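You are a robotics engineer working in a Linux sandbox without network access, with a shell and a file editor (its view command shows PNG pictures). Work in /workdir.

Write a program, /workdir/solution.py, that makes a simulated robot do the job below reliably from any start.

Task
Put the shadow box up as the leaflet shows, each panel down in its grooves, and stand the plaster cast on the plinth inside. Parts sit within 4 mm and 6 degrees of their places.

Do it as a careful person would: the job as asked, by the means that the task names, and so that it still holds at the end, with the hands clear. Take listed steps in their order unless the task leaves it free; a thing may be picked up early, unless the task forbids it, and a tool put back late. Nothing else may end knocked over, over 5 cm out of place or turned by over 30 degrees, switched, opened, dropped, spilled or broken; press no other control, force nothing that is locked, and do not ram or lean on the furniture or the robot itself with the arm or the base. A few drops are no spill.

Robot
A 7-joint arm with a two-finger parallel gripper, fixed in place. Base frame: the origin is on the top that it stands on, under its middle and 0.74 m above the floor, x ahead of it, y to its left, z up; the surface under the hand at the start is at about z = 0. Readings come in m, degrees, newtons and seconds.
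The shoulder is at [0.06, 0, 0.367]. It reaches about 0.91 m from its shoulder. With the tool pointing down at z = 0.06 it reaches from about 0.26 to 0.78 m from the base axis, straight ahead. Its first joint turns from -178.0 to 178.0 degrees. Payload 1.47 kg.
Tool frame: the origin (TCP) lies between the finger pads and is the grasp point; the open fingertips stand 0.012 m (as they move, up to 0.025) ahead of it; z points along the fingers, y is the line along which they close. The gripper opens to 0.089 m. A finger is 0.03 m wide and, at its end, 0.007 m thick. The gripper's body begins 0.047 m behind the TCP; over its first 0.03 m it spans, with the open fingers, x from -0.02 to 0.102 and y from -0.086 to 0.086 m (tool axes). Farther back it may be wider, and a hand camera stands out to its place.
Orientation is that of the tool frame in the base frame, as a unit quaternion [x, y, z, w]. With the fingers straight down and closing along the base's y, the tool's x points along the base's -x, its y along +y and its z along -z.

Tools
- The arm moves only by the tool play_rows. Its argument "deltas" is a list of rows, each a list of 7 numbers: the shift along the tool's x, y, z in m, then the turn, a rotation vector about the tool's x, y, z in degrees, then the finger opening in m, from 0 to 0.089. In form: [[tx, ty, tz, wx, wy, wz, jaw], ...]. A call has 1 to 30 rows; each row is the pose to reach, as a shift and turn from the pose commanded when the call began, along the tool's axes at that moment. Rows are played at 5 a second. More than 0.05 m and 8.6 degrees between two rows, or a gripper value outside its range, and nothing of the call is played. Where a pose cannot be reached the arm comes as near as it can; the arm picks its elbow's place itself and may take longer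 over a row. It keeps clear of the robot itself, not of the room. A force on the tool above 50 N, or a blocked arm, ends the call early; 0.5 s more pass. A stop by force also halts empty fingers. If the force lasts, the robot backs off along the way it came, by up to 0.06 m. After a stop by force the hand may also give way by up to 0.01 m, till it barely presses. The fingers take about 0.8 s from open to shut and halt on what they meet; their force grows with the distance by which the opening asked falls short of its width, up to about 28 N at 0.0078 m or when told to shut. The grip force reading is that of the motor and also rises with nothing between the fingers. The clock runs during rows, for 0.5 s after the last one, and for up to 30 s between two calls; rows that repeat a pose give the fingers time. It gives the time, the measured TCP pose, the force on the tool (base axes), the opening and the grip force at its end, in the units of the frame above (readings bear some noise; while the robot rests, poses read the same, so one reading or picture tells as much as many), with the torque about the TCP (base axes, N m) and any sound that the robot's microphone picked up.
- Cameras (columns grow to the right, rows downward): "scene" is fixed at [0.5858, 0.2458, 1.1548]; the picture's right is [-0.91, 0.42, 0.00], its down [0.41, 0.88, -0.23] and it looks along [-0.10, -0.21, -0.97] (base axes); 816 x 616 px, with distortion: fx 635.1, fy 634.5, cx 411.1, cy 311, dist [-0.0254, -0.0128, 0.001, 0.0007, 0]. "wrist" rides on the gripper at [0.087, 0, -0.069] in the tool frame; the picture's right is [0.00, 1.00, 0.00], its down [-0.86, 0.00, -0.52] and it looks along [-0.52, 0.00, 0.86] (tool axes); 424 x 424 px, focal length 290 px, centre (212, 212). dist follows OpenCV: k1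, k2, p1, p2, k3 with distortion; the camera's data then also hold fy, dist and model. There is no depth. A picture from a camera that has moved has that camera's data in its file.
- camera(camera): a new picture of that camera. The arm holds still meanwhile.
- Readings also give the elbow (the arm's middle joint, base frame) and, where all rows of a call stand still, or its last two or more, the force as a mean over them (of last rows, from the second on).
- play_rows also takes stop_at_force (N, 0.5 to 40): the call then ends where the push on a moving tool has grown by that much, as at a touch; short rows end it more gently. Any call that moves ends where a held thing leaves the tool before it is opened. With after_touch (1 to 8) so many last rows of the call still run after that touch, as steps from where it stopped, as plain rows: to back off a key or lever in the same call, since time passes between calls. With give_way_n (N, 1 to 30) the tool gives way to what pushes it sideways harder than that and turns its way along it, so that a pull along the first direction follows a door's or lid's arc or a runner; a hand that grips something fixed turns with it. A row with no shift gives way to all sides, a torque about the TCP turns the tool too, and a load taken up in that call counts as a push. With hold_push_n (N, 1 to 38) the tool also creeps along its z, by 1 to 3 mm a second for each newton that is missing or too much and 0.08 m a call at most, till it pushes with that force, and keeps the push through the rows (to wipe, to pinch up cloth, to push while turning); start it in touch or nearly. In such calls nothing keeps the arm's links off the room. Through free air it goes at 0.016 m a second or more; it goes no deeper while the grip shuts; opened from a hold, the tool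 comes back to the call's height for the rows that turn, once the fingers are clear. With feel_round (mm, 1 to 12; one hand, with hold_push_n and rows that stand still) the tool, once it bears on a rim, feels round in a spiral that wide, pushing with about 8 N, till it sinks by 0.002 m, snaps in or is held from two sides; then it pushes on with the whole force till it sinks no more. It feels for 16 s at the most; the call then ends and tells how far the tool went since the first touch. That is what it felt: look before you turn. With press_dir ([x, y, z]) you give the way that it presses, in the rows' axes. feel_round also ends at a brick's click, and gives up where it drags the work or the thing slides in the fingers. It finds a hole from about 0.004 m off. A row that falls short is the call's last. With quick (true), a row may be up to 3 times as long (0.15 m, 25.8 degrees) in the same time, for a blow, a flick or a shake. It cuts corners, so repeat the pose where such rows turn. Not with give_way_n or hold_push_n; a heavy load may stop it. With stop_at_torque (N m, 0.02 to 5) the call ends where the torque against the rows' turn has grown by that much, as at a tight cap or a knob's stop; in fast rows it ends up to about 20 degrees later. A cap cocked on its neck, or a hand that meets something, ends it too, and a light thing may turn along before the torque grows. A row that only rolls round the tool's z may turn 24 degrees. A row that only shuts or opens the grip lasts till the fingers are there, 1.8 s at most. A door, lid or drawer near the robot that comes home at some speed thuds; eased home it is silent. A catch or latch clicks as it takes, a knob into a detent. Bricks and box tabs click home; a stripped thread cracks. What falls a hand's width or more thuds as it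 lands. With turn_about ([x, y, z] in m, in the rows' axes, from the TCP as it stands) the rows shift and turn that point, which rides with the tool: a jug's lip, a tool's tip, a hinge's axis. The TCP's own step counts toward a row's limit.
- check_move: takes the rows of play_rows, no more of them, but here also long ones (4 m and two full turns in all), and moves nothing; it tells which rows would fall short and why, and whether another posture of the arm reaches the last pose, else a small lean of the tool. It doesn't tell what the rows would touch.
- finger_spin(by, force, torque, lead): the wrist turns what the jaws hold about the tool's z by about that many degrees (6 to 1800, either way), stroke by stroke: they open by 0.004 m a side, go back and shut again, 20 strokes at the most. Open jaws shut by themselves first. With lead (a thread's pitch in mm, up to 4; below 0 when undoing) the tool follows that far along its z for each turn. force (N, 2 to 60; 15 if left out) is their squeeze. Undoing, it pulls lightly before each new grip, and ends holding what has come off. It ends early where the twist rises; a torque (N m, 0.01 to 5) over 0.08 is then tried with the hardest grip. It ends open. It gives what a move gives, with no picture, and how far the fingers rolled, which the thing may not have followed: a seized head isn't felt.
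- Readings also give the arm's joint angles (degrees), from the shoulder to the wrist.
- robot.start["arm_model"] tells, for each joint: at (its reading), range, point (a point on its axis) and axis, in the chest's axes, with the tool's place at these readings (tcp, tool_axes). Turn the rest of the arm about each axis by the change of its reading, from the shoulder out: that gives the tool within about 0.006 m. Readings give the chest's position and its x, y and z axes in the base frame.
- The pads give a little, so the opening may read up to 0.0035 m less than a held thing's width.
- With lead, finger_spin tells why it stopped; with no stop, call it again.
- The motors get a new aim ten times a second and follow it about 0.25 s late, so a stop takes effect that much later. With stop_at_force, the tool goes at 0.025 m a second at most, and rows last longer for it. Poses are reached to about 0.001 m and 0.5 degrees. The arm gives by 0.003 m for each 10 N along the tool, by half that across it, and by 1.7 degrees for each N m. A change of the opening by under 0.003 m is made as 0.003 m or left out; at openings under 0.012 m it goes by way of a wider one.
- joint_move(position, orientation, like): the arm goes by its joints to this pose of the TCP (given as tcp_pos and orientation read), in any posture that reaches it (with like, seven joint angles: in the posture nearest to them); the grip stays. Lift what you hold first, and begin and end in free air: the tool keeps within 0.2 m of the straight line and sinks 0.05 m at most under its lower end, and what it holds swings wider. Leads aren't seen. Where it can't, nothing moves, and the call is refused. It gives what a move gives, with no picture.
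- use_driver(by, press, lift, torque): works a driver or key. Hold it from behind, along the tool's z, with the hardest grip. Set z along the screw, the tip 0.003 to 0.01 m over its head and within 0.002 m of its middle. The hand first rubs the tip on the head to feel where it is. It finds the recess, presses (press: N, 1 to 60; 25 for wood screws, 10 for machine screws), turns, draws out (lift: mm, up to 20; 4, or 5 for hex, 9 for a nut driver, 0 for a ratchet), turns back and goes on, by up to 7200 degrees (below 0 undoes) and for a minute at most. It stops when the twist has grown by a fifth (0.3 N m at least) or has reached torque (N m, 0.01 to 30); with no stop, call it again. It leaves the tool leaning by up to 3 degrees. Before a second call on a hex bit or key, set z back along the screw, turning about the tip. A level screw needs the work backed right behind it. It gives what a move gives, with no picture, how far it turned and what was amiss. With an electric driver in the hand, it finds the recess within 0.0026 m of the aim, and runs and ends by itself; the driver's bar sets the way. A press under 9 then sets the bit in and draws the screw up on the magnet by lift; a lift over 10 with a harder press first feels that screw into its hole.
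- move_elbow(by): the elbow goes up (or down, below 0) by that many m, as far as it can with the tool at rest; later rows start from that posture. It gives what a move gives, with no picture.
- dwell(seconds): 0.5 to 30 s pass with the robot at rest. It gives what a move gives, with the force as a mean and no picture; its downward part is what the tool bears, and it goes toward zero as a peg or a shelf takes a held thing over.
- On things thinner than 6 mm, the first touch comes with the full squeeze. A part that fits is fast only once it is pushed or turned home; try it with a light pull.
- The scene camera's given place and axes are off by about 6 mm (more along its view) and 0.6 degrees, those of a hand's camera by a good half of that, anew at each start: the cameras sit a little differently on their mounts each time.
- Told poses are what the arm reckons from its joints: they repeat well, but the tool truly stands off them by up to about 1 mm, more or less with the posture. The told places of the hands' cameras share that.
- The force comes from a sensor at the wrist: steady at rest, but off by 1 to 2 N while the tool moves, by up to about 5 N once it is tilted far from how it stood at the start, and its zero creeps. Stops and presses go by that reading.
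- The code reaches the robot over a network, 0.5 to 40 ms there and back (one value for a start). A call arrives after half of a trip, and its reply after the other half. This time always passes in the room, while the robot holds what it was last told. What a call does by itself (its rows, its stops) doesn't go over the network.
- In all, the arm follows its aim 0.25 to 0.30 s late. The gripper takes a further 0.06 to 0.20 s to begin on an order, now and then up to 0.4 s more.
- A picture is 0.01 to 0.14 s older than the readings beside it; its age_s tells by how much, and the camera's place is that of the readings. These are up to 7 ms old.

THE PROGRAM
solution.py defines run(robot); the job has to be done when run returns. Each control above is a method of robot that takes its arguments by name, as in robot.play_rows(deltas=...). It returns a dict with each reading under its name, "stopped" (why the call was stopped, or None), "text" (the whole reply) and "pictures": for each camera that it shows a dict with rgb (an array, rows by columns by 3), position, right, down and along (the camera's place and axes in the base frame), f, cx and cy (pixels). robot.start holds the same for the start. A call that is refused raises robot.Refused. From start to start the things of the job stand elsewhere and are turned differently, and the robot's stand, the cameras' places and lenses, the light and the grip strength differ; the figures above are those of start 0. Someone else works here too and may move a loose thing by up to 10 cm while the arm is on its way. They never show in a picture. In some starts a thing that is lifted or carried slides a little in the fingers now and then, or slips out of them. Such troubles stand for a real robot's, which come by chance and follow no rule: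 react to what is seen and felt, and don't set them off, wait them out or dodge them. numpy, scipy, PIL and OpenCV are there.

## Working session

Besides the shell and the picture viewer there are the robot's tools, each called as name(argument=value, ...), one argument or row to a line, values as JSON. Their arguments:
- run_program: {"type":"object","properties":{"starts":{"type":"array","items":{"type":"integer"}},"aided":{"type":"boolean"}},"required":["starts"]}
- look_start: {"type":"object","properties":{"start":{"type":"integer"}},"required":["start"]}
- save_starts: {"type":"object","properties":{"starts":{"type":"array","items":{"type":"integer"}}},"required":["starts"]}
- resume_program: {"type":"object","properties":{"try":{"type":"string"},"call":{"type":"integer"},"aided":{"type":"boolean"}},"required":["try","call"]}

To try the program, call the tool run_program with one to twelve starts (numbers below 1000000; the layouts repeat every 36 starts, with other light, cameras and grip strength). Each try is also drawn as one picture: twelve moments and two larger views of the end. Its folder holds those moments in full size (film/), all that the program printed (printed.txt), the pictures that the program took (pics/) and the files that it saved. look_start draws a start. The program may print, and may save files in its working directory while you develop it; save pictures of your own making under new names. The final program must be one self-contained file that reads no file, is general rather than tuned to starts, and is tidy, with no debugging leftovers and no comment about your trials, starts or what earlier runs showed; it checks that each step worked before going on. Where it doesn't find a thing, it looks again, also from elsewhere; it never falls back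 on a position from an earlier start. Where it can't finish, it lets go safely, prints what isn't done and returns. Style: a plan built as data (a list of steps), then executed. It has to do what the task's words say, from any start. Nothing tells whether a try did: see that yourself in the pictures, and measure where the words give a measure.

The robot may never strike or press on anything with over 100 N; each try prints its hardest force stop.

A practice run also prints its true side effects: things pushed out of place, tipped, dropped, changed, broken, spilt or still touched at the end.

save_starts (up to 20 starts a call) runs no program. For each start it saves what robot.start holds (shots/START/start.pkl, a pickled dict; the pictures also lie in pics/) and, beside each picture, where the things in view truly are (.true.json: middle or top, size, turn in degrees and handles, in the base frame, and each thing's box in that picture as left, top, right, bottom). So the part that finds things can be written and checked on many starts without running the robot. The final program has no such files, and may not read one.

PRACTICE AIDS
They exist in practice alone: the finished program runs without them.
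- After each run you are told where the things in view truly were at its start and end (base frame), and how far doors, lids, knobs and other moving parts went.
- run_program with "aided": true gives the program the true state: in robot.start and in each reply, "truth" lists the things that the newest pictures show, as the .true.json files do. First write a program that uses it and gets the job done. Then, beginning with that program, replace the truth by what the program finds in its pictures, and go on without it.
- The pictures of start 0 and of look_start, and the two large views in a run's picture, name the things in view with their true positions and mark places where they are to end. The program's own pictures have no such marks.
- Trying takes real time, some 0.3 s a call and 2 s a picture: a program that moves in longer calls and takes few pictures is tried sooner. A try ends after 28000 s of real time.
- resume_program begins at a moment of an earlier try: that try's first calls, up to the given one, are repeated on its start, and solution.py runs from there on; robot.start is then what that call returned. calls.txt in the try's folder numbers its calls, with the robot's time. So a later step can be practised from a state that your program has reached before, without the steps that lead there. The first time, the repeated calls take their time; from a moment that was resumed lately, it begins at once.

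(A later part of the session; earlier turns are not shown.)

```bash
cd /workdir; cat src/40_arm.py src/50_bench.py
```

```text
# ---------------------------------------------------------------- the arm

EASY = 5.0


class Trouble(Exception):
    """A step didn't work out."""


class Refusal(Trouble):
    """The robot wouldn't make a move."""


class Kinematics:
    """Picks postures with the elbow up and the joints clear of their limits."""

    def __init__(self, start):
        model = start["arm_model"]
        chest = pose(start["chest position"], np.transpose(start["chest axes"]))
        self.at = np.radians(model["at"])
        self.limits = np.radians(model["range"]) + np.radians([4, -4])
        self.points = apply(chest, model["point"])
        self.axes = unit(np.array(model["axis"]) @ chest[:3, :3].T)
        self.tool = chest @ pose(model["tcp"], Rotation.from_matrix(np.transpose(model["tool_axes"])).as_matrix())

    def forward(self, joints):
        """The tool's pose, and a point and the direction of each joint's axis."""
        rotation, offset, points, axes = np.eye(3), np.zeros(3), np.empty((7, 3)), np.empty((7, 3))
        for i, angle in enumerate(joints - self.at):
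            points[i], axes[i] = rotation @ self.points[i] + offset, rotation @ self.axes[i]
            rotation = rotation @ cv2.Rodrigues(self.axes[i] * angle)[0]
            offset = points[i] - rotation @ self.points[i]
        return pose(offset, rotation) @ self.tool, points, axes

    def forearm(self, joints):
        """Points along the middle of the forearm, from the wrist to the elbow."""
        _, points, axes = self.forward(joints)
        return np.r_[points[4] - np.arange(0, 0.3, 0.04)[:, None] * axes[4], points[3:4]]

    def descend(self, target, joints):
        scale = np.array([1, 1, 1, 0.3, 0.3, 0.3])
        low, high = self.limits.T
        for _ in range(30):
            frame, points, axes = self.forward(joints)
            miss = scale * np.append(target[:3, 3] - frame[:3, 3], cv2.Rodrigues(target[:3, :3] @ frame[:3, :3].T)[0])
            if miss @ miss < (0.3 * MM) ** 2:
                return joints
            slopes = np.hstack([np.cross(axes, frame[:3, 3] - points), axes]).T * scale[:, None]
            for _ in range(2):
                step = slopes.T @ np.linalg.solve(slopes @ slopes.T + 3e-4 * np.eye(6), miss)
                slopes[:, (step < 0) & (joints <= low) | (step > 0) & (joints >= high)] = 0
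            joints = np.clip(joints + step * min(1, 0.5 / (abs(step).max() + 1e-9)), low, high)
        return None

    @staticmethod
    def strain(joints):
        """Grows with a swung elbow, a stretched or folded arm and a wrist that is straight or near its limits."""
        j = np.degrees(joints)
        return (abs(j[2]) / 60 + abs(j[4]) / 120 + 4 * (abs(j[4]) > 120) + max(0, 48 - j[3]) / 12 + max(0, j[3] - 163) / 5
                + max(0, -50 - j[1]) / 10 + max(0, abs(j[6]) - 150) / 15 + max(0, -75 - j[5]) / 10 + max(0, 17 - abs(j[5])) / 5)

    def plan(self, *targets):
        """The strain and the joint angles of the easiest posture that reaches all these poses in turn.

        Close to the base the wrist may have to be flipped, so that the hand hangs in under the forearm."""
        wrist = targets[0][:3, 3] - 0.25 * targets[0][:3, 2] - self.points[0]
        azimuth = heading(wrist)
        roll = wrap(azimuth - heading(targets[0][:3, 1]) - 90)
        seeds = [(0, [azimuth, 10, 0, 115, 0, 55, np.clip(roll, -160, 160)])]
        seeds += [(0.8, [azimuth - swing, 10, swing, 115, 0, 55, roll if abs(roll) < 120 else 150 * np.sign(swing)])
                  for swing in (35, -35)]
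        if min(np.hypot(*target[:2, 3]) for target in targets) < 0.32:
            seeds += [(6, [azimuth + 30 * side, -15, -30 * side, 140, 160 * side, -55, wrap(roll + 195 * side)]) for side in (1, -1)]
        best = np.inf, None
        for least, seed in seeds:
            postures = [np.radians(seed)]
            for target in targets:
                if best[0] > least and postures[-1] is not None:
                    postures.append(self.descend(target, postures[-1]))
            if len(postures) > 1 and postures[-1] is not None:
                whirl = np.degrees(np.ptp([joints[4] for joints in postures[1:]]))
                best = min(best, (max(map(self.strain, postures[1:])) + max(0, whirl - 15) / 12, postures[1:]), key=lambda way: way[0])
        return best

    def posture(self, *targets):
        postures = self.plan(*targets)[1]
        if postures is None:
            raise Trouble("a pose is out of reach")
        return np.degrees(postures[0])


class Arm:
    """Moves the robot and keeps its latest readings."""

    def __init__(self, robot):
        self.robot = robot
        self.state = robot.start
        self.kinematics = Kinematics(robot.start)
        self.jaw = min(robot.start["opening"], 0.089)
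        self.mount_error = np.eye(4)
        self.bias = np.zeros(3)
        self.aim = self.tool

    @property
    def tool(self):
        """The tool's pose, reckoned like the places of the camera."""
        return pose(self.state["tcp_pos"] + self.bias, Rotation.from_quat(self.state["orientation"]).as_matrix())

    @property
    def opening(self):
        return self.state["opening"]

    def look(self):
        view = View(self.robot.camera(camera="wrist")["pictures"]["wrist"], self.opening, self.mount_error)
        change = view.tool[:3, 3] - self.tool[:3, 3]
        self.bias, self.aim = self.bias + change, pose(change) @ self.aim
        return view

    def rest(self, seconds=0.5):
        """Waits, and gives the mean force meanwhile."""
        self.state = self.robot.dwell(seconds=seconds)
        return np.array(self.state.get("mean force", self.state["force"]))

    @property
    def joints(self):
        return np.array(self.state["joint angles"])

    def reach(self, target, joints):
        """Goes to a pose by the joints, through free air; gives the reason if it was stopped."""
        try:
            self.state = self.robot.joint_move(position=(target[:3, 3] - self.bias).tolist(),
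                                               orientation=Rotation.from_matrix(target[:3, :3]).as_quat().tolist(),
                                               like=joints.tolist())
        except self.robot.Refused as refusal:
            raise Refusal(f"a move was refused ({refusal})") from None
        self.aim = self.tool if self.state["stopped"] else target
        return self.state["stopped"]

    def swing(self, target, *later):
        """Goes to a pose by the joints, in a posture that also reaches the later poses."""
        return self.reach(target, self.kinematics.posture(target, *later))

    def unwind(self, end):
        """Turns the forearm towards quite another posture in short stages, with the arm held high and nearly straight."""
        start, azimuth = self.joints, heading(self.tool[:3, 3])
        for share, side in ((0, start), (0.5, start), (0.5, end), (1, end)):
            here, between = self.joints, np.clip(start + share * (end - start), -166, 166)
            way = [azimuth, -20, 0, 130, between[4], 20 * np.sign(side[5]), between[6]] - here
            for part in np.linspace(0, 1, int(abs(way[:4]).max() / 65) + 2)[1:]:
                joints = here + part * way
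                with contextlib.suppress(Refusal):
                    if self.reach(self.kinematics.forward(np.radians(joints))[0], joints):
                        return self.state["stopped"]
        return None

    def play(self, steps, **options):
        """Plays rows and keeps track of the pose that is commanded after them."""
        self.state = self.robot.play_rows(deltas=[[*map(float, step[:3]), *np.degrees(step[3:]).tolist(), float(self.jaw)]
                                                  for step in steps], **options)
        stopped, last = self.state["stopped"], steps[-1]
        if "hold_push_n" in options:
            self.aim = self.tool
        elif not stopped:
            self.aim = twist(untwist(self.aim @ twist(last)))
            if apart(self.aim, self.tool, 8, 4) > 1:
                stopped, self.aim = "the arm fell short", self.tool
        elif "on the row's line" in stopped:
            self.aim = self.aim @ twist(last * (apply(inv(self.aim), self.tool[:3, 3]) @ last[:3]) / (last[:3] @ last[:3]))
        else:
            self.aim = self.tool
        return stopped

    def glide(self, target, speed=0.15, **options):
        """Goes straight to a pose; gives the reason if it was stopped."""
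        step = untwist(inv(self.aim) @ target)
        rows = int(max(np.linalg.norm(step[:3]) / min(speed / 5, 0.045), np.linalg.norm(step[3:]) / (7 * DEG))) + 1
        if rows > 30:
            return self.glide(self.aim @ twist(step / 2), speed, **options) or self.glide(target, speed, **options)
        return self.play(step * np.linspace(0, 1, rows + 1)[1:, None], **options)

    def line(self, target, *later):
        """Poses along the straight way to a pose, with the hand rolling the way that its last joint allows."""
        start, joints = self.aim, self.kinematics.posture(target, *later)
        allowed = heading(target[:3, 3]) - heading(start[:3, 3]) - joints[6] + self.joints[6]
        roll = allowed + wrap(heading(target[:3, 1]) - heading(start[:3, 1]) - allowed)
        tip = untwist(turn("z", -roll) @ target @ inv(start))[3:]
        way = target[:3, 3] - start[:3, 3]
        count = int(max(np.linalg.norm(way) / 0.025, np.hypot(roll, np.linalg.norm(tip) / DEG) / 7)) + 1
        return [upright(start[:3, 3] + s * way, s * roll) @ twist(np.r_[0, 0, 0, s * tip]) @ pose(axes=start[:3, :3])
                for s in np.linspace(0, 1, count + 1)]

    def rows(self, poses):
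        """Poses in short steps through all of these."""
        rows = []
        for last, target in zip([self.aim, *poses], poses):
            step = untwist(inv(last) @ target)
            count = int(max(np.linalg.norm(step[:3]) / 0.035, np.linalg.norm(step[3:]) / (7.5 * DEG))) + 1
            rows += [last @ twist(step * s) for s in np.linspace(0, 1, count + 1)[1:]]
        return rows

    def can_follow(self, poses):
        """Whether the arm can go through these poses from its posture without straining or whirling a joint."""
        joints = np.radians(self.joints)
        for row in self.rows(poses):
            before, joints = joints, self.kinematics.descend(row, joints)
            if joints is None or abs(joints - before).max() > 17 * DEG or self.kinematics.strain(joints) > EASY:
                return False
        return True

    def follow(self, poses):
        """Goes through a row of poses; gives the reason if it was stopped."""
        rows = self.rows(poses)
        for first in range(0, len(rows), 23):
            stopped = self.play([untwist(inv(self.aim) @ row) for row in rows[first:first + 23]])
            if stopped:
                return stopped
        return None

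    def set_jaw(self, opening):
        self.jaw = float(np.clip(opening, 0, 0.089))
        self.play(np.zeros((2, 6)))


# ---------------------------------------------------------------- what stands where

class Thing:
    """Something on the table. Its pose is None while it is missing; step is the step that it has fulfilled."""

    def __init__(self, kind, frame=None):
        self.kind, self.pose, self.step, self.views, self.astray = kind, frame, None, [], False

    @property
    def solid(self):
        return self.kind.shape, self.pose

    @property
    def middle(self):
        return apply(self.pose, self.kind.middle)


def near(kind, frame, place, metres, degrees):
    """Whether a part at this pose sits at that place, in any of the turns that leave it the same."""
    if np.linalg.norm(apply(frame, kind.middle) - apply(place, kind.middle)) > metres:
        return False
    if len(kind.turns) == len(ROUND):
        return tilt(inv(place) @ frame) < degrees
    return any(np.linalg.norm(untwist(inv(place @ spin) @ frame)[3:]) < degrees * DEG for spin in kind.turns)


class Bench:
    """All that is known of the things on the table."""

    def __init__(self):
        self.floor, self.leaflet = Thing(FLOOR), Thing(LEAFLET)
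        self.parts = [Thing(kind) for kind in KIT]
        self.fixtures = [Thing(STAND, np.eye(4))]
        self.boards, self.grey = [], None

    def others(self, *but):
        things = [*self.fixtures, self.leaflet, self.floor, *self.parts]
        return [thing for thing in things if thing.pose is not None and thing not in but]

    def solids(self, *but):
        return [thing.solid for thing in self.others(*but)]

    def obstacles(self, *but):
        return np.concatenate([apply(thing.pose, thing.kind.skin) for thing in self.others(*but)])

    def ground(self, points):
        """The height of the table or board under each point."""
        heights = np.zeros(len(points))
        for frame, half in self.boards:
            heights[(abs(apply(inv(frame), points)[:, :2]) < half).all(1)] = BOARD_TOP
        return heights

    def on_table(self, points):
        """Which points lie among the things that stand on the table, and so surely over it."""
        outlines = [apply(frame, np.c_[rectangle(*2 * half), np.zeros(4)]) for frame, half in self.boards]
        outlines += [apply(thing.pose, thing.kind.shape.corners) for thing in (self.floor, self.fixtures[0])]
        sides = ConvexHull(np.concatenate(outlines)[:, :2]).equations
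        return (points[..., :2] @ sides[:, :2].T + sides[:, 2]).max(-1) < 0

    def built(self):
        return [part for part in self.parts if part.step]

    def undone(self):
        return [step for step in PLAN if all(part.step is not step for part in self.parts)]

    def move_floor(self, frame):
        for part in self.built():
            part.pose = frame @ inv(self.floor.pose) @ part.pose
        self.floor.pose = frame

    def identify(self, thing, views, leeway, ways):
        """Fits a thing to the views in each of these turns, which look alike, and gives the best fit."""
        if thing.kind in PANELS and tilt(thing.pose) < 5:
            leeway = leeway * [1, 1, 0.05, 0.5, 0.1, 1]
        axes = upright(thing.middle, heading(thing.pose[:3, 0]))
        return max((fit(views, [(thing.kind.shape, thing.pose @ way)], leeway, self.solids(thing), axes) for way in ways),
                   key=lambda result: result.score)

    def find(self, finder, thing, spots, fallen=False):
        """Searches for a missing thing and notes its pose if it shows."""
        kind = thing.kind
        ways = kind.rests + kind.falls if fallen else kind.rests
        frame, merit = finder.locate(kind, ways, spots, 2.0 if fallen else 0.6)
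        trace("find", kind.name, float(merit), frame)
        if merit < 0.35:
            return
        thing.pose = frame
        if kind in PANELS and not fallen:
            thing.pose = upright((*frame[:2, 3], kind.rests[0][0][2, 3]), heading(frame[:3, 0]))
        if kind is FLOOR:
            thing.pose = upright((*frame[:2, 3], FLOOR_TOP), heading(frame[:3, 0]))
            thing.pose = self.identify(thing, finder.views, spread((5, 5, 0.1), (0.02, 0.02, 2)), kind.twins).pose
        elif kind is not LEAFLET:
            ends = [pose(2 * kind.middle) @ turn("x", 180) @ way for way in kind.twins if kind in POSTS and tilt(frame) > 40]
            result = self.identify(thing, finder.views, spread((3, 3, 3), (3, 2, 3)), kind.twins + ends)
            trace("   fit", result, result.pose)
            thing.pose = result.pose if result.share > 0.35 else None
        if thing.pose is not None and kind in PANELS and thing.pose[2, 2] < 0:
            thing.pose = thing.pose @ pose(2 * kind.middle) @ turn("x", 180)
        if thing.pose is not None:
            finder.add(thing.solid)
            thing.views, thing.astray = finder.views if fallen else [], fallen

    def add_fixtures(self, finder, kind):
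        """Notes the holders of the panels, or the rack of the posts, once those have been found in them."""
        fixtures = []
        standing = [part for part in self.parts if part.pose is not None]
        if kind is WHITE_PANEL:
            for panel in (part for part in standing if part.kind in PANELS):
                ground = upright(panel.middle * [1, 1, 0], heading(panel.pose[:3, 0]))
                fixtures += [Thing(HOLDER, ground @ shift(side * panel.kind.skin[:, 0].max())) for side in (-0.6, 0.6)]
        feet = np.array([part.middle * [1, 1, 0] for part in standing if part.kind in POSTS])
        if kind is CORNER_POST and len(feet) == 4:
            fixtures.append(Thing(RACK, upright(feet.mean(0), heading(np.linalg.svd(feet - feet.mean(0))[2][0]))))
        for fixture in fixtures:
            self.fixtures.append(fixture)
            finder.add(fixture.solid)

    def find_boards(self, finder):
        ticks = np.arange(-1, 1, 0.005)
        points = np.stack(np.meshgrid(ticks, ticks, [BOARD_TOP]), -1).reshape(-1, 3)
        votes = np.zeros(len(points))
        for scan in finder.scans:
            scan.prepare(BOARD)
            votes += scan.coloured(points) * (np.linalg.norm(points - scan.view.camera[:3, 3], axis=1) < 0.9)
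        blue = cv2.morphologyEx(np.uint8(votes > 0).reshape(len(ticks), -1), cv2.MORPH_OPEN, np.ones((3, 3)))
        blue = cv2.morphologyEx(blue, cv2.MORPH_CLOSE, np.ones((9, 9)))
        for outline in sorted(cv2.findContours(blue, cv2.RETR_EXTERNAL, cv2.CHAIN_APPROX_SIMPLE)[0], key=cv2.contourArea)[-2:]:
            middle, size, yaw = cv2.minAreaRect(np.float32(ticks[outline]))
            self.boards.append((upright((*middle, 0), yaw), np.array(size) / 2))
            trace("board", *self.boards[-1])

    def take_stock(self, views):
        """Finds the parts as they are laid out."""
        finder = Finder(views, self.grey, self.solids())
        self.find(finder, self.leaflet, spots_near(self.floor.middle, 0.65))
        for part in self.parts:
            self.find(finder, part, spots_near(self.floor.middle, 0.62))
            self.add_fixtures(finder, part.kind)
        self.find_boards(finder)

    def review(self, views, spots):
        """Checks the parts that may have moved against new views, and searches these spots for all that are missing."""
        for part in self.parts:
            if part.pose is not None and not (part.step and part.kind in (*POSTS, *PANELS)):
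                result = fit(views, [part.solid], spread((2, 2, 1), (0.5, 0.5, 1)), self.solids(part))
                trace("review", part.kind.name, result, inv(part.pose) @ result.pose)
                if result.sought > 18 and result.share < 0.35:
                    part.pose = part.step = None
        finder = Finder(views, self.grey, self.solids())
        for part in self.parts:
            if part.pose is None:
                self.find(finder, part, spots, fallen=True)
                self.judge(part)

    def judge(self, part):
        """Notes which step a part fulfils as it stands, if any, and gives that step."""
        part.step = None
        if part.pose is not None:
            part.step = next((step for step in self.undone() if step.kind is part.kind
                              and near(part.kind, part.pose, self.floor.pose @ step.place, 4 * MM, 6)), None)
        if part.step:
            part.pose, part.views = self.floor.pose @ part.step.place, []
        return part.step
```

```bash
cd /workdir; cat src/60_planner.py
```

```text
# ---------------------------------------------------------------- choosing grips and ways

def approach(tool, distance):
    """The pose from which the hand comes to this one: from above, and the last of the way along the fingers."""
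    along = min(distance, 0.065)
    return shift(z=distance - along) @ tool @ shift(z=-along)


def squared(part):
    """The part's pose as the jaws will take it: a round part's y is level."""
    if part.kind not in (PLINTH, CAST):
        return part.pose
    z = part.pose[:3, 2]
    y = unit(np.cross(UP, z)) if tilt(part.pose) > 20 else unit(np.cross(z, [1, 0, 0]))
    return pose(part.pose[:3, 3], np.c_[np.cross(y, z), y, z])


def level(tool, middle):
    """Turns a grip about the part's middle till the jaws close level, if they nearly do."""
    roll = np.degrees(np.arcsin(tool[2, 1]))
    if abs(roll) > 20:
        return tool
    axis = unit(np.cross(tool[:3, 1], UP))
    return pose(middle) @ twist(np.r_[0, 0, 0, -roll * DEG * axis]) @ pose(-middle) @ tool


def room(solids, obstacles):
    """How far the obstacle points keep from the solids, up to 3 cm."""
    least = 0.03
    for shape, frame in solids:
        low, high = shape.bounds()
        points = apply(inv(frame), obstacles)
        least = shape.distance(points[((points > low - least) & (points < high + least)).all(1)]).min(initial=least)
    return least


def settled(kind, frame):
    """The pose with the same axes in which a thing rests on the table at the origin."""
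    frame = pose(axes=frame[:3, :3]) @ pose(-kind.middle)
    return shift(z=-apply(frame, kind.skin)[:, 2].min()) @ frame


class Grip:
    """A hold on a particular part, with the opening to come in with."""

    def __init__(self, part, hold, gap):
        self.part, self.hold, self.opening = part, hold, min(hold.span + 2 * gap, 0.089)

    def tool(self):
        tool = squared(self.part) @ self.hold.way_in
        return tool if self.part.kind in PANELS else level(tool, self.part.middle)


class Planner:
    def __init__(self, arm, bench):
        self.arm, self.bench = arm, bench
        self.failed = []

    def awkwardness(self, tool, opening, obstacles, rise=0.11, most_strain=EASY):
        """The cost of bringing the tool to this pose; infinite if it can't be done."""
        hand = hand_shape(round(opening, 3))
        corners = apply(tool, hand.corners)
        if tool[2, 2] > -0.4 or (corners[:, 2] - self.bench.ground(corners)).min() < 0.5 * MM:
            return np.inf
        nearby, least = obstacles[np.linalg.norm(obstacles[:, :2] - tool[:2, 3], axis=1) < 0.3], np.inf
        for back in (0, 0.015, 0.03, 0.05, 0.075, 0.11):
            least = min(least, room([(hand, approach(tool, back))], nearby))
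            if least < 0.7 * MM:
                return np.inf
        strain, postures = self.arm.kinematics.plan(approach(tool, rise), tool)
        if strain > most_strain:
            return np.inf
        forearm = self.arm.kinematics.forearm(postures[-1])
        if min(forearm[:, 2].min(), cdist(forearm, obstacles[np.hypot(*obstacles[:, :2].T) > 0.13]).min()) < 0.075:
            return np.inf
        return strain + 3 * max(0, 1 - least / 0.012) ** 2

    def rate(self, part, hold, obstacles):
        """The cost of taking a part like this, with the fingers coming in closer to it where there is little room."""
        for extra, gap in enumerate((part.kind.gap, (part.kind.gap + 2.5 * MM) / 2, 2.5 * MM)):
            grip = Grip(part, hold, gap)
            tool = grip.tool()
            cost = self.awkwardness(tool, grip.opening, obstacles) + extra * 0.7
            if np.isfinite(cost):
                break
        if np.isfinite(cost) and room([(hand_shape(round(grip.opening, 3)), hold.way_in)], part.kind.skin) < 0.5 * MM:
            cost = np.inf
        return cost + 4 * sum(apart(other, tool, 15, 25) < 1 for other in self.failed), grip

    def goal(self, step, part, in_hand, opening, known=None):
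        """The cheapest of the turns in which the part may go to its place; a post may be parked there turned wrongly."""
        obstacles, known = self.bench.obstacles(part), {} if known is None else known
        ways = [(0, spin) for spin in step.kind.turns] + [(8 if tilt(part.pose) < 40 else 2, spin) for spin in step.kind.twins[1:] if step.kind in POSTS]
        least, best = np.inf, step.place
        for cost, spin in ways:
            if cost < least - 0.2:
                tool = self.bench.floor.pose @ step.place @ spin @ inv(in_hand)
                key = opening, *np.round(tool, 4).flat
                if key not in known:
                    known[key] = self.awkwardness(tool, opening, obstacles, max(0.11, step.kind.entry + 0.035), 2 * EASY)
                if cost + known[key] < least:
                    least, best = cost + known[key], step.place @ spin
        return least, best

    def choose(self, step, parts):
        """The easiest grip on one of these parts for a step, if there is any."""
        least, best = np.inf, None
        for part in parts:
            obstacles, known = self.bench.obstacles(part), {}
            for hold in step.kind.holds:
                if hold.cost > least - 0.2:
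                    break
                cost, grip = self.rate(part, hold, obstacles)
                cost += hold.cost
                if cost < least - 0.2 and hold.direct:
                    cost += self.goal(step, part, inv(hold.on_part), grip.opening, known)[0]
                if cost < least - 0.2:
                    least, best = cost, grip
        trace("choose", float(least), best and best.hold.way_in, best and best.opening, best and best.hold.direct)
        return best

    def berth(self, part, stance, opening, needs):
        """A free place nearby where a part can be set down in this stance and one tool pose of each group reached."""
        bench, here = self.bench, self.arm.tool[:3, 3]
        obstacles = bench.obstacles(part)
        flat = cKDTree(obstacles[:, :2])
        footprint = np.unique(np.round(apply(stance, part.kind.skin) * [1, 1, 0] / 0.012), axis=0) * 0.012
        spots = spots_near(here, 0.5)[::7]
        spots = spots[abs(np.hypot(*spots.T) - 0.48) < 0.17]
        places = []
        for yaw in range(0, 360, 20):
            points = np.c_[spots, np.zeros(len(spots))][:, None] + apply(turn("z", yaw), footprint)
            clearance = np.minimum(flat.query(points[..., :2], distance_upper_bound=0.08)[0].min(1), 0.08)
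            ground = bench.ground(points.reshape(-1, 3)).reshape(len(spots), -1)
            for i in np.nonzero((clearance > 0.02) & bench.on_table(points).all(1) & (np.ptp(ground, axis=1) == 0))[0]:
                place = upright((*spots[i], ground[i, 0]), yaw) @ stance
                twisting = abs(wrap(heading((place @ needs[0][0])[:3, 1]) - heading(self.arm.tool[:3, 1])))
                places.append((5 * np.linalg.norm(spots[i] - here[:2]) + 20 * (0.08 - clearance[i]) + twisting / 150, place))
        least, best = np.inf, None
        for cost, place in sorted(places, key=lambda way: way[0])[:900:3]:
            for tools in needs:
                if cost < least - 0.3:
                    cost += min(self.awkwardness(place @ tool, opening, obstacles) for tool in tools)
            if cost < least - 0.3:
                least, best = cost, place
        trace("berth", float(least), best, len(places))
        if best is None:
            raise Trouble(f"there is no room to set the {part.kind.name} down")
        return best

    def clearing(self, part):
        """A short way along which a part can be dragged so that it has more room, and the tool's pose on top of it."""
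        bench, (shape, frame) = self.bench, part.solid
        heights = apply(frame, part.kind.skin)[:, 2]
        obstacles = bench.obstacles(part)
        beside = obstacles[obstacles[:, 2] > heights.min() + 3 * MM]
        now, ways = room([part.solid], beside), []
        for length, way in itertools.product((0.025, 0.045), (turn("z", yaw)[:3, 0] for yaw in range(0, 360, 20))):
            rooms = [room([(shape, pose(share * length * way) @ frame)], beside) for share in (0.2, 0.5, 1)]
            if min(rooms) > min(now, 4 * MM) - MM and bench.on_table(part.middle + length * way):
                ways.append((rooms[-1] + 0.2 * rooms[1] - 0.05 * length, length * way))
        top = (*part.middle[:2], heights.max() + fingertip(0))
        for _, way in sorted(ways, key=lambda way: -way[0])[:6]:
            cost, tool = min(((sum(self.awkwardness(pose(share * way) @ tool, 0, obstacles) for share in (0, 1)), tool)
                              for tool in (hand_pose(top, yaw) for yaw in range(0, 360, 30))), key=lambda way: way[0])
            if np.isfinite(cost):
                return tool, way
        raise Trouble(f"there is no way to take the {part.kind.name}")

    def route(self, poses, held, in_hand):
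        """Raises the poses of a straight way for the held part as far as the things in between ask."""
        target = poses[-1].copy()
        obstacles, hand = self.bench.obstacles(held), hand_shape(round(self.arm.opening, 3))
        heights = []
        for tool in poses:
            tool[2, 3] = min(poses[0][2, 3], target[2, 3]) if tool is not poses[0] else tool[2, 3]
            nearby = obstacles[np.linalg.norm(obstacles[:, :2] - tool[:2, 3], axis=1) < 0.3]
            tool[2, 3] += max(0, 0.04 - apply(tool @ in_hand, held.kind.skin)[:, 2].min())
            while room([(hand, tool), (held.kind.shape, tool @ in_hand)], nearby) < 0.025 and tool[2, 3] < 0.5:
                tool[2, 3] += 0.01
            heights.append(tool[2, 3])
        heights = maximum_filter1d(heights, 3)
        heights[-1] = max(heights[-1], target[2, 3])
        for tool, height in zip(poses, np.minimum(np.maximum.accumulate(heights), np.maximum.accumulate(heights[::-1])[::-1])):
            tool[2, 3] = height
        return poses + [target]
```

```bash
cd /workdir; cat src/70_job.py
```

```text
# ---------------------------------------------------------------- the job

CLEAR_HEIGHT = 0.23
SWEEP = -54, 80
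NUDGES = (0, 0), (0, 0), (0, 0), (1, 0), (-1, 0), (0, 1), (0, -1)


class Job:
    def __init__(self, robot):
        self.arm, self.bench = Arm(robot), Bench()
        self.planner = Planner(self.arm, self.bench)
        self.grip = self.in_hand = self.origin = None

    @property
    def held(self):
        return self.grip and self.grip.part

    # ---- moving

    def check_hold(self):
        lost = "left the tool" in (self.arm.state["stopped"] or "")
        if self.held and (lost or self.arm.opening < 0.8 * self.grip.hold.width - 1.7 * MM):
            trace("LOST", self.arm.state["text"])
            name, self.held.pose, self.grip = self.held.kind.name, None, None
            raise Trouble(f"the {name} slipped out of the fingers")

    def went(self, stopped):
        self.check_hold()
        if stopped:
            raise Trouble(f"the arm was stopped: {stopped}")

    def move(self, target, speed=0.2):
        self.went(self.arm.glide(target, speed))

    def touch(self, target, force, speed=0.025):
        """Goes towards a pose till something is met; tells whether it was."""
        stopped = self.arm.glide(target, speed, stop_at_force=force)
        self.check_hold()
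        return bool(stopped)

    def aloft(self, tool):
        """The pose over this one from which the arm may swing, drawn in or out as its reach demands."""
        points = np.r_[hand_shape(0.089).corners, [0.04 * UP], apply(self.in_hand, self.held.kind.skin) if self.held else np.zeros((0, 3))]
        rise = max(0, CLEAR_HEIGHT - apply(tool, points)[:, 2].min()) * UP
        outward = unit(tool[:3, 3] * [1, 1, 0])
        _, pull = min((self.arm.kinematics.plan(pose(rise + pull * outward) @ tool, tool)[0] + 25 * abs(pull), abs(pull), pull)
                      for pull in (0, -0.03, 0.03, -0.06, 0.06, -0.09, 0.1))[1:]
        return pose(rise + pull * outward) @ tool

    def travel(self, target, *later):
        """Up, across by the joints and down to a pose, in a posture that also reaches the later poses."""
        arm = self.arm
        start, end = self.aloft(arm.aim), self.aloft(target)
        if start[2, 3] > arm.aim[2, 3] + 0.01:
            stopped = arm.glide(start, 0.2)
            self.went(stopped if arm.aim[2, 3] < start[2, 3] - 0.03 else None)
        joints = arm.kinematics.posture(end, target, *later)
        if abs(joints - arm.joints)[[2, 4]].max() > 100:
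            trace("unwind", arm.joints, joints)
            self.went(arm.unwind(joints))
        try:
            self.went(arm.reach(end, joints))
        except Refusal:
            trace("REFUSED", end)
            poses = arm.line(end, target, *later)
            self.went(arm.follow(poses) if arm.can_follow(poses) else arm.unwind(joints) or arm.reach(end, joints))
        if not np.allclose(end, target):
            self.move(target)

    def carry(self, target, *later):
        """Takes the held part to a pose by the straight way, or else by the joints."""
        poses = self.planner.route(self.arm.line(target, *later), self.held, self.in_hand)
        if self.arm.can_follow([*poses, *later]):
            stopped = self.arm.follow(poses)
            self.check_hold()
            if not stopped:
                return
            trace("SHORT", self.arm.state["text"])
        trace("JOINTS")
        self.travel(target, *later)

    # ---- looking

    def look(self):
        view = self.arm.look()
        if self.held:
            self.held.pose = view.tool @ self.in_hand
        return view

    def look_round(self, azimuths, radius, height):
        """Views straight down from an arc about the robot."""
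        self.arm.jaw = 0.089
        here = heading(self.arm.tool[:3, 3])
        self.move(self.aloft(shift(z=0.04) @ self.arm.aim))
        views = []
        for azimuth in sorted(azimuths, reverse=here > np.mean(azimuths)):
            self.travel(turn("z", azimuth) @ hand_pose((radius, 0, height), 0, 35))
            views.append(self.look())
        return views

    def survey(self):
        """Finds the floor, learns from it how the camera truly sits, and then finds the rest."""
        bench, views = self.bench, []
        for azimuths, radius, height in (((-25, 0, 25), 0.42, 0.54), ((-50, -15, 15, 50), 0.38, 0.48)):
            views += self.look_round(azimuths, radius, height)
            bench.grey = np.median(np.concatenate([tint(view.image)[:280:4, ::4].reshape(-1, 3) for view in views]), 0)
            bench.find(Finder(views, bench.grey, bench.solids()), bench.floor, spots_near(np.zeros(2), 0.8))
            if bench.floor.pose is not None:
                break
        else:
            raise Trouble("the stage floor isn't to be seen")
        place, close = bench.floor.middle, []
        for yaw, lean, height in ((130, 0, 0.27), (45, 15, 0.25), (-45, 15, 0.25), (-130, 0, 0.27)):
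            self.went(self.arm.swing(hand_pose((*place[:2], height), heading(place) + yaw, lean)))
            close.append(self.look())
        result = fit(close, [bench.floor.solid], spread((5, 5, 0.3), (0.03, 0.03, 2)),
                     mount_leeway=spread((2.5, 2.5, 5), (0.4, 0.4, 0.4)), widths=(6, 4, 2.5, 1.5, 0.9, 0.6))
        trace("cal", result, self.arm.mount_error)
        bench.floor.pose = result.pose
        bench.floor.pose = bench.identify(bench.floor, close, spread((1, 1, 0.05), (0.02, 0.02, 0.3)), FLOOR.twins).pose
        views = self.look_round(heading(place) + np.linspace(*SWEEP, 6), 0.47, 0.54)
        bench.grey = np.median(np.concatenate([tint(view.image)[:280:4, ::4].reshape(-1, 3) for view in views]), 0)
        bench.take_stock(views + close)

    def search(self, kind):
        """Looks the table over again, first near the hand and then everywhere, till no part of this kind is missing."""
        bench, spot = self.bench, self.arm.tool[:3, 3]
        sweep = heading(bench.floor.middle) + np.array(SWEEP)
        azimuths = np.clip(heading(spot), *sweep + [20, -20]) + np.array([-20, 0, 20])
        bench.review(self.look_round(azimuths, np.clip(np.hypot(*spot[:2]) - 0.03, 0.42, 0.6), 0.46), spots_near(spot, 0.3))
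        for count, radius, height in ((7, 0.42, 0.5), (8, 0.56, 0.45)):
            if any(part.kind is kind and part.pose is None for part in bench.parts):
                bench.review(self.look_round(np.linspace(*sweep, count), radius, height), spots_near(bench.floor.middle, 0.7))

    def measure(self, view, z_leeway):
        """Finds where the held part sits in the fingers; it may have slid. Tells whether it was made out well."""
        part = self.held
        result = fit([view], [part.solid], spread((2, 0.7, z_leeway), (0.5, 1.5, 0.5)), axes=view.tool)
        trace("held", result, inv(view.tool) @ result.move @ view.tool)
        sagged = shift(z=-0.014) @ view.tool @ inv(self.grip.hold.on_part)
        starts = slides(view, part.kind.shape, sagged, spread((26, 0.6, 26), (0.4, 8 if part.kind is CAST else 4, 0.5)))
        other = max((fit([view], [(part.kind.shape, start)], spread((2, 0.7, 3), (0.5, 1.5, 0.5)), axes=view.tool) for start in starts),
                    key=lambda way: way.score)
        trace("slid", other, inv(view.tool) @ other.pose @ inv(self.in_hand), round(other.score), round(result.score))
        result = other if other.score > result.score + max(3, 0.15 * result.score) else result
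        part.pose, self.in_hand = result.pose, inv(view.tool) @ result.pose
        return result.share > 0.5

    def sight(self, view, step):
        """Where the floor stands as this view shows it, judged by all that is built on it."""
        bench = self.bench
        built = [bench.floor, *bench.built()]
        solids, others = [thing.solid for thing in built], bench.solids(*built)
        result = fit([view], solids, spread((1.5, 1.5, 0.05), (0.02, 0.02, 0.4)), others)
        trace("built", result, inv(bench.floor.pose) @ result.pose)
        if result.share < 0.5:
            wider = fit([view], solids, spread((8, 8, 0.05), (0.02, 0.02, 3)), others)
            trace("WIDER", wider, inv(bench.floor.pose) @ wider.pose)
            if wider.share > result.share + 0.15:
                bench.move_floor(wider.pose)
                return wider.pose
        if step.kind is CAST:
            plinth = next(part for part in built if part.kind is PLINTH)
            found = fit([view], [(PLINTH.shape, result.move @ plinth.pose)], spread((0.6, 0.6, 0.01), (0.01, 0.01, 0.01)),
                        bench.solids(plinth), axes=result.pose, wide=False)
            trace("plinth", found, untwist(inv(result.pose) @ found.move @ result.pose)[:2] / MM)
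            return found.move @ result.pose if found.sought > 20 else result.pose
        return result.pose

    # ---- taking parts

    def refine(self, part, view, leeway, ways=(np.eye(4),)):
        """Fits a loose part to all its views, with a new one; if it isn't there, it counts as missing."""
        part.views = part.views + [view]
        result = self.bench.identify(part, part.views, leeway, ways)
        trace("pick", result, inv(part.pose) @ result.pose)
        if result.share < 0.35:
            part.pose = None
            raise Trouble(f"the {part.kind.name} isn't where it was")
        part.pose = result.pose

    def confirm(self, part, view, tolerance=0.006):
        """Checks with a new view that a part still lies where it was just seen."""
        axes = upright(part.middle, heading(part.pose[:3, 0]))
        result = fit([view], [part.solid], spread((5, 5, 0.3), (0.3, 0.3, 1.5)), self.bench.solids(part), axes)
        trace("still", result, inv(part.pose) @ result.pose)
        if result.sought > 30 and (result.share < 0.3 or np.linalg.norm(apply(result.move, part.middle) - part.middle) > tolerance):
            part.pose = None
            self.move(approach(self.arm.aim, 0.05))
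            raise Trouble(f"the {part.kind.name} has been moved")

    def candidates(self, step):
        """The loose parts that would do for a step; one that has gone astray comes first, as it may be in the way."""
        parts = [part for part in self.bench.parts if part.kind is step.kind and not part.step and part.pose is not None]
        return [part for part in parts if part.astray] or parts

    def close_in(self, step):
        """Brings the hand over a part for a step and has a close look; gives the grip, if there is any."""
        grip = self.planner.choose(step, self.candidates(step))
        for _ in range(4):
            if grip is None:
                break
            self.arm.jaw = min(0.089, grip.opening + 0.02)
            over = approach(grip.tool(), 0.11)
            self.planner.failed.append(grip.tool())
            self.travel(over, grip.tool())
            self.planner.failed.pop()
            part, before, view = grip.part, grip.part.pose, self.look()
            self.confirm(part, view, 0.02)
            self.refine(part, view, spread((5, 5, 2), (2, 2, 5)), part.kind.twins[:4 if tilt(part.pose) < 40 else 1])
            cost, grip = self.planner.rate(part, grip.hold, self.bench.obstacles(part))
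            if apart(before, part.pose, 15, 15) > 1 or not np.isfinite(cost):
                grip = self.planner.choose(step, self.candidates(step))
            if grip and grip.part is part and apart(over, approach(grip.tool(), 0.11), 30, 20) < 1:
                self.move(approach(grip.tool(), 0.11))
                return grip
        return None

    def pick(self, grip):
        """Takes a part after a second, closer look and lifts it a little."""
        arm, part, hold = self.arm, grip.part, grip.hold
        arm.jaw = grip.opening
        self.went(arm.follow([approach(grip.tool(), 0.065), approach(grip.tool(), hold.clear)]))
        view = self.look()
        self.confirm(part, view)
        self.refine(part, view, spread((2, 2, 2), (1, 1, 1)))
        tool, part.views = grip.tool(), []
        self.planner.failed.append(tool)
        self.move(approach(tool, hold.clear))
        if self.touch(tool, 7) and np.linalg.norm(arm.tool[:3, 3] - tool[:3, 3]) > 4 * MM:
            trace("met", untwist(inv(arm.tool) @ tool)[:3] / MM, arm.state["force"])
            self.withdraw(grip.opening)
            raise Trouble(f"the fingers met something on their way to the {part.kind.name}")
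        if part.kind in (RAIL, ROOF):
            self.confirm(part, self.look())
        arm.set_jaw(0)
        trace("grip", arm.opening, arm.state["force"])
        if not hold.width - 3.5 * MM < arm.opening < hold.span + 3.5 * MM or arm.opening < 2 * MM:
            self.withdraw(grip.opening)
            part.pose = None
            raise Trouble(f"the fingers missed the {part.kind.name}")
        self.planner.failed.pop()
        part.astray = True
        slip = untwist(inv(arm.tool) @ squared(part) @ hold.way_in) * [1, 0, 1, 0, 1, 0]
        self.grip, self.in_hand, self.origin = grip, twist(slip) @ inv(hold.on_part), squared(part)
        if hold.span > hold.width:
            self.move(part.pose @ hold.raised, 0.05)
        self.move(shift(z=0.03) @ arm.aim, 0.04)

    def drag(self, part):
        """Draws a part out of a tight spot with the fingertips on top of it."""
        arm, (tool, way) = self.arm, self.planner.clearing(part)
        trace("drag", tool, way / MM)
        arm.jaw = 0
        self.travel(shift(z=0.1) @ tool, tool)
        view = self.look()
        self.confirm(part, view, 0.02)
        before = part.middle
        self.refine(part, view, spread((4, 4, 2), (2, 2, 4)))
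        tool = pose(part.middle - before) @ tool
        self.move(shift(z=0.015) @ tool)
        if self.touch(pose((*tool[:2, 3], part.middle[2] + 0.02), tool[:3, :3]), 4, 0.015):
            arm.glide(pose(way) @ arm.aim, 0.025, hold_push_n=4)
            part.pose, part.views = pose((arm.tool[:3, 3] - tool[:3, 3]) * [1, 1, 0]) @ part.pose, []
        self.move(shift(z=0.1) @ arm.aim)
        self.refine(part, self.look(), spread((6, 6, 2), (2, 2, 8)))

    # ---- putting parts down

    def withdraw(self, opening):
        """Opens the jaws and draws the hand back."""
        self.grip = None
        self.arm.set_jaw(opening)
        self.went(self.arm.follow([self.arm.aim @ shift(z=-0.015 * i) for i in range(1, 5)] + [approach(self.arm.aim, 0.09)]))

    def set_down(self, tool):
        """Carries the held part to where the tool has this pose and lowers it till it rests."""
        self.carry(shift(z=0.06) @ tool, tool)
        self.touch(shift(z=-0.02) @ tool, 5)
        self.held.pose = self.arm.tool @ self.in_hand
        trace("set down", untwist(inv(self.arm.tool) @ tool)[:3] / MM)

    def put_back(self):
        opening = self.grip.opening
        self.set_down(self.origin @ inv(self.in_hand))
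        self.withdraw(opening)

    def shift_grip(self, stance, hold):
        """Stands the held panel on the table and moves the opened jaws along it to another hold."""
        arm, part, gap = self.arm, self.held, 6 * MM
        place = self.planner.berth(part, settled(part.kind, stance), 0.016, [[inv(self.in_hand)], [hold.on_part]])
        self.set_down(place @ inv(self.in_hand))
        self.grip, part.pose = None, place
        arm.set_jaw(hold.width + 2 * gap)
        tool, top = place @ hold.on_part, apply(place, part.kind.skin)[:, 2].max()
        yaw = heading(tool[:3, 1]) + 90
        self.move(hand_pose((*arm.aim[:2, 3], top - 0.02), yaw), 0.04)
        self.move(hand_pose(tool[:3, 3], yaw), 0.06)
        self.move(tool, 0.04)
        arm.set_jaw(0)
        self.grip, self.in_hand = Grip(part, hold, part.kind.gap), inv(hold.on_part)
        trace("shifted", arm.opening)
        self.move(shift(z=0.03) @ arm.aim, 0.04)

    def regrip_panel(self):
        """Brings the jaws to the usual hold on a panel's top edge, by way of a corner if they are on a side."""
        tool, end = inv(self.in_hand), self.held.kind.skin[:, 0].max()
        side, facing = np.sign(tool[0, 3]), -np.sign(tool[1, 1])
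        if tool[2, 2] > -0.45 or tool[2, 3] < -0.04:
            corner = hand_pose((side * (end - 0.02), 0, -0.02), 90 - 90 * facing, -45 * side * facing)
            self.shift_grip(turn("y", -90 * side), Hold(corner, 4, 0, direct=False))
        self.shift_grip(np.eye(4), next(hold for hold in self.held.kind.holds if hold.on_part[1, 1] * facing < 0))

    def lay_aside(self, step):
        """Lays the held part down where it can be taken with a hold that brings it into its place."""
        part, opening = self.held, self.grip.opening
        stance = settled(part.kind, hand_pose((0, 0, 0), 0) @ inv(self.grip.hold.on_part))
        later = [hold.on_part for hold in part.kind.holds if hold.direct and (stance @ hold.on_part)[2, 2] < -0.6
                 and apply(stance @ hold.on_part, hand_shape(opening).corners)[:, 2].min() > MM
                 and np.isfinite(self.planner.goal(step, part, inv(hold.on_part), opening)[0])]
        place = self.planner.berth(part, stance, opening, [[self.grip.hold.on_part], later[:3] or [self.grip.hold.on_part]])
        self.set_down(place @ inv(self.in_hand))
        self.withdraw(opening)

    def seat(self, step):
        """Lowers the held part into its place by sight and touch, lets go and checks how it sits."""
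        kind, arm, bench, part = step.kind, self.arm, self.bench, self.held
        foot = np.array([0, 0, kind.skin[:, 2].min()])
        z_leeway, place = 0.5 if kind is CAST else 2, None
        for attempt, (dx, dy) in enumerate(NUDGES):
            go = self.carry if place is None else lambda target, _: self.move(target, 0.08)
            if place is None:
                _, place = self.planner.goal(step, part, self.in_hand, self.grip.opening)
            aside = pose(-0.04 * unit(place[:3, 3] * [1, 1, 0])) if kind in PANELS else np.eye(4)
            go(shift(z=kind.entry + 0.038) @ bench.floor.pose @ aside @ place @ inv(self.in_hand), bench.floor.pose @ place @ inv(self.in_hand))
            view = self.look()
            well_seen = self.measure(view, z_leeway)
            if kind in PANELS:
                slide = untwist(self.in_hand @ self.grip.hold.on_part)
                if (abs(slide) > spread((20, 5, 7), (3, 5, 3))).any() or not well_seen or attempt == 3:
                    trace("SLID", well_seen, self.in_hand @ self.grip.hold.on_part)
                    self.in_hand, place = shift(x=np.clip(slide[0], -0.015, 0.015) * well_seen) @ inv(self.grip.hold.on_part), None
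                    self.regrip_panel()
                    continue
            floor = self.sight(view, step)
            goal = floor @ place @ shift(dx * MM, dy * MM)
            home = goal @ inv(self.in_hand)
            self.move(shift(z=kind.entry + 0.025) @ home, 0.08)
            for height, force, speed in ((kind.entry + 0.006, 5, 0.025), (max(-0.002, kind.entry - 0.008), 4, 0.01), (-0.008, 6, 0.025)):
                blocked = self.touch(shift(z=height) @ home, force, speed)
                miss = apply(arm.tool @ self.in_hand, foot) - apply(goal, foot)
                trace("down", miss / MM, arm.state["force"], blocked)
                if blocked:
                    break
            if miss[2] < 0.4 * kind.entry + 0.5 * MM:
                part.pose = floor @ place
                self.withdraw(self.grip.opening)
                return self.check(part)
            z_leeway = 2
            if abs(miss[2] - kind.entry) < 0.008 and kind is not CAST:
                self.in_hand = inv(arm.tool) @ shift(z=kind.entry + 0.3 * MM - miss[2]) @ arm.tool @ self.in_hand
                z_leeway = 0.1
            self.move(shift(z=max(0.02, kind.entry + 0.025 - miss[2])) @ arm.aim, 0.05)
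        raise Trouble(f"the {kind.name} doesn't go into its place")

    def check(self, part):
        """Notes whether a part that has just been put in is seen to sit in its place; a post's grooves show only from above."""
        self.refine(part, self.look(), spread((1, 1, 1), (0.5, 0.5, 1)), part.kind.twins[:4 if part.kind in POSTS else 1])
        if part.kind not in POSTS or self.arm.tool[2, 2] < -0.8:
            self.bench.judge(part)

    # ---- the plan

    def tackle(self, step):
        """Does the next thing that a step needs."""
        if self.held and self.held.kind in PANELS:
            self.regrip_panel()
        elif self.held:
            return self.put_back()
        elif any(part.kind is step.kind and part.pose is None for part in self.bench.parts):
            return self.search(step.kind)
        else:
            grip = self.close_in(step)
            if grip is None:
                return self.drag(self.candidates(step)[0])
            if self.bench.judge(grip.part):
                return None
            self.pick(grip)
            if not grip.hold.direct:
                if step.kind not in PANELS:
                    return self.lay_aside(step)
                self.regrip_panel()
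        self.seat(step)

    def work(self):
        """Carries out the plan; a step that didn't work out is tried again."""
        tries = dict.fromkeys(PLAN, 0)
        while self.bench.undone():
            step = self.bench.undone()[0]
            tries[step] += 1
            if tries[step] > 12:
                raise Trouble(f"the {step.name} couldn't be fitted")
            print("==", step.name)
            try:
                self.tackle(step)
            except Trouble as trouble:
                print(f"{step.name}: {trouble}")

    def stand_clear(self):
        """Puts back what is still held and raises the hand."""
        try:
            if self.held:
                self.put_back()
            self.move(self.aloft(shift(z=0.04) @ self.arm.aim))
        except Trouble as trouble:
            print(f"while letting go: {trouble}")


def run(robot):
    job = Job(robot)
    try:
        job.survey()
        job.work()
    except Trouble as trouble:
        print(f"stopped: {trouble}")
    job.stand_clear()
    for step in job.bench.undone():
        print(f"not done: {step.name}")
```

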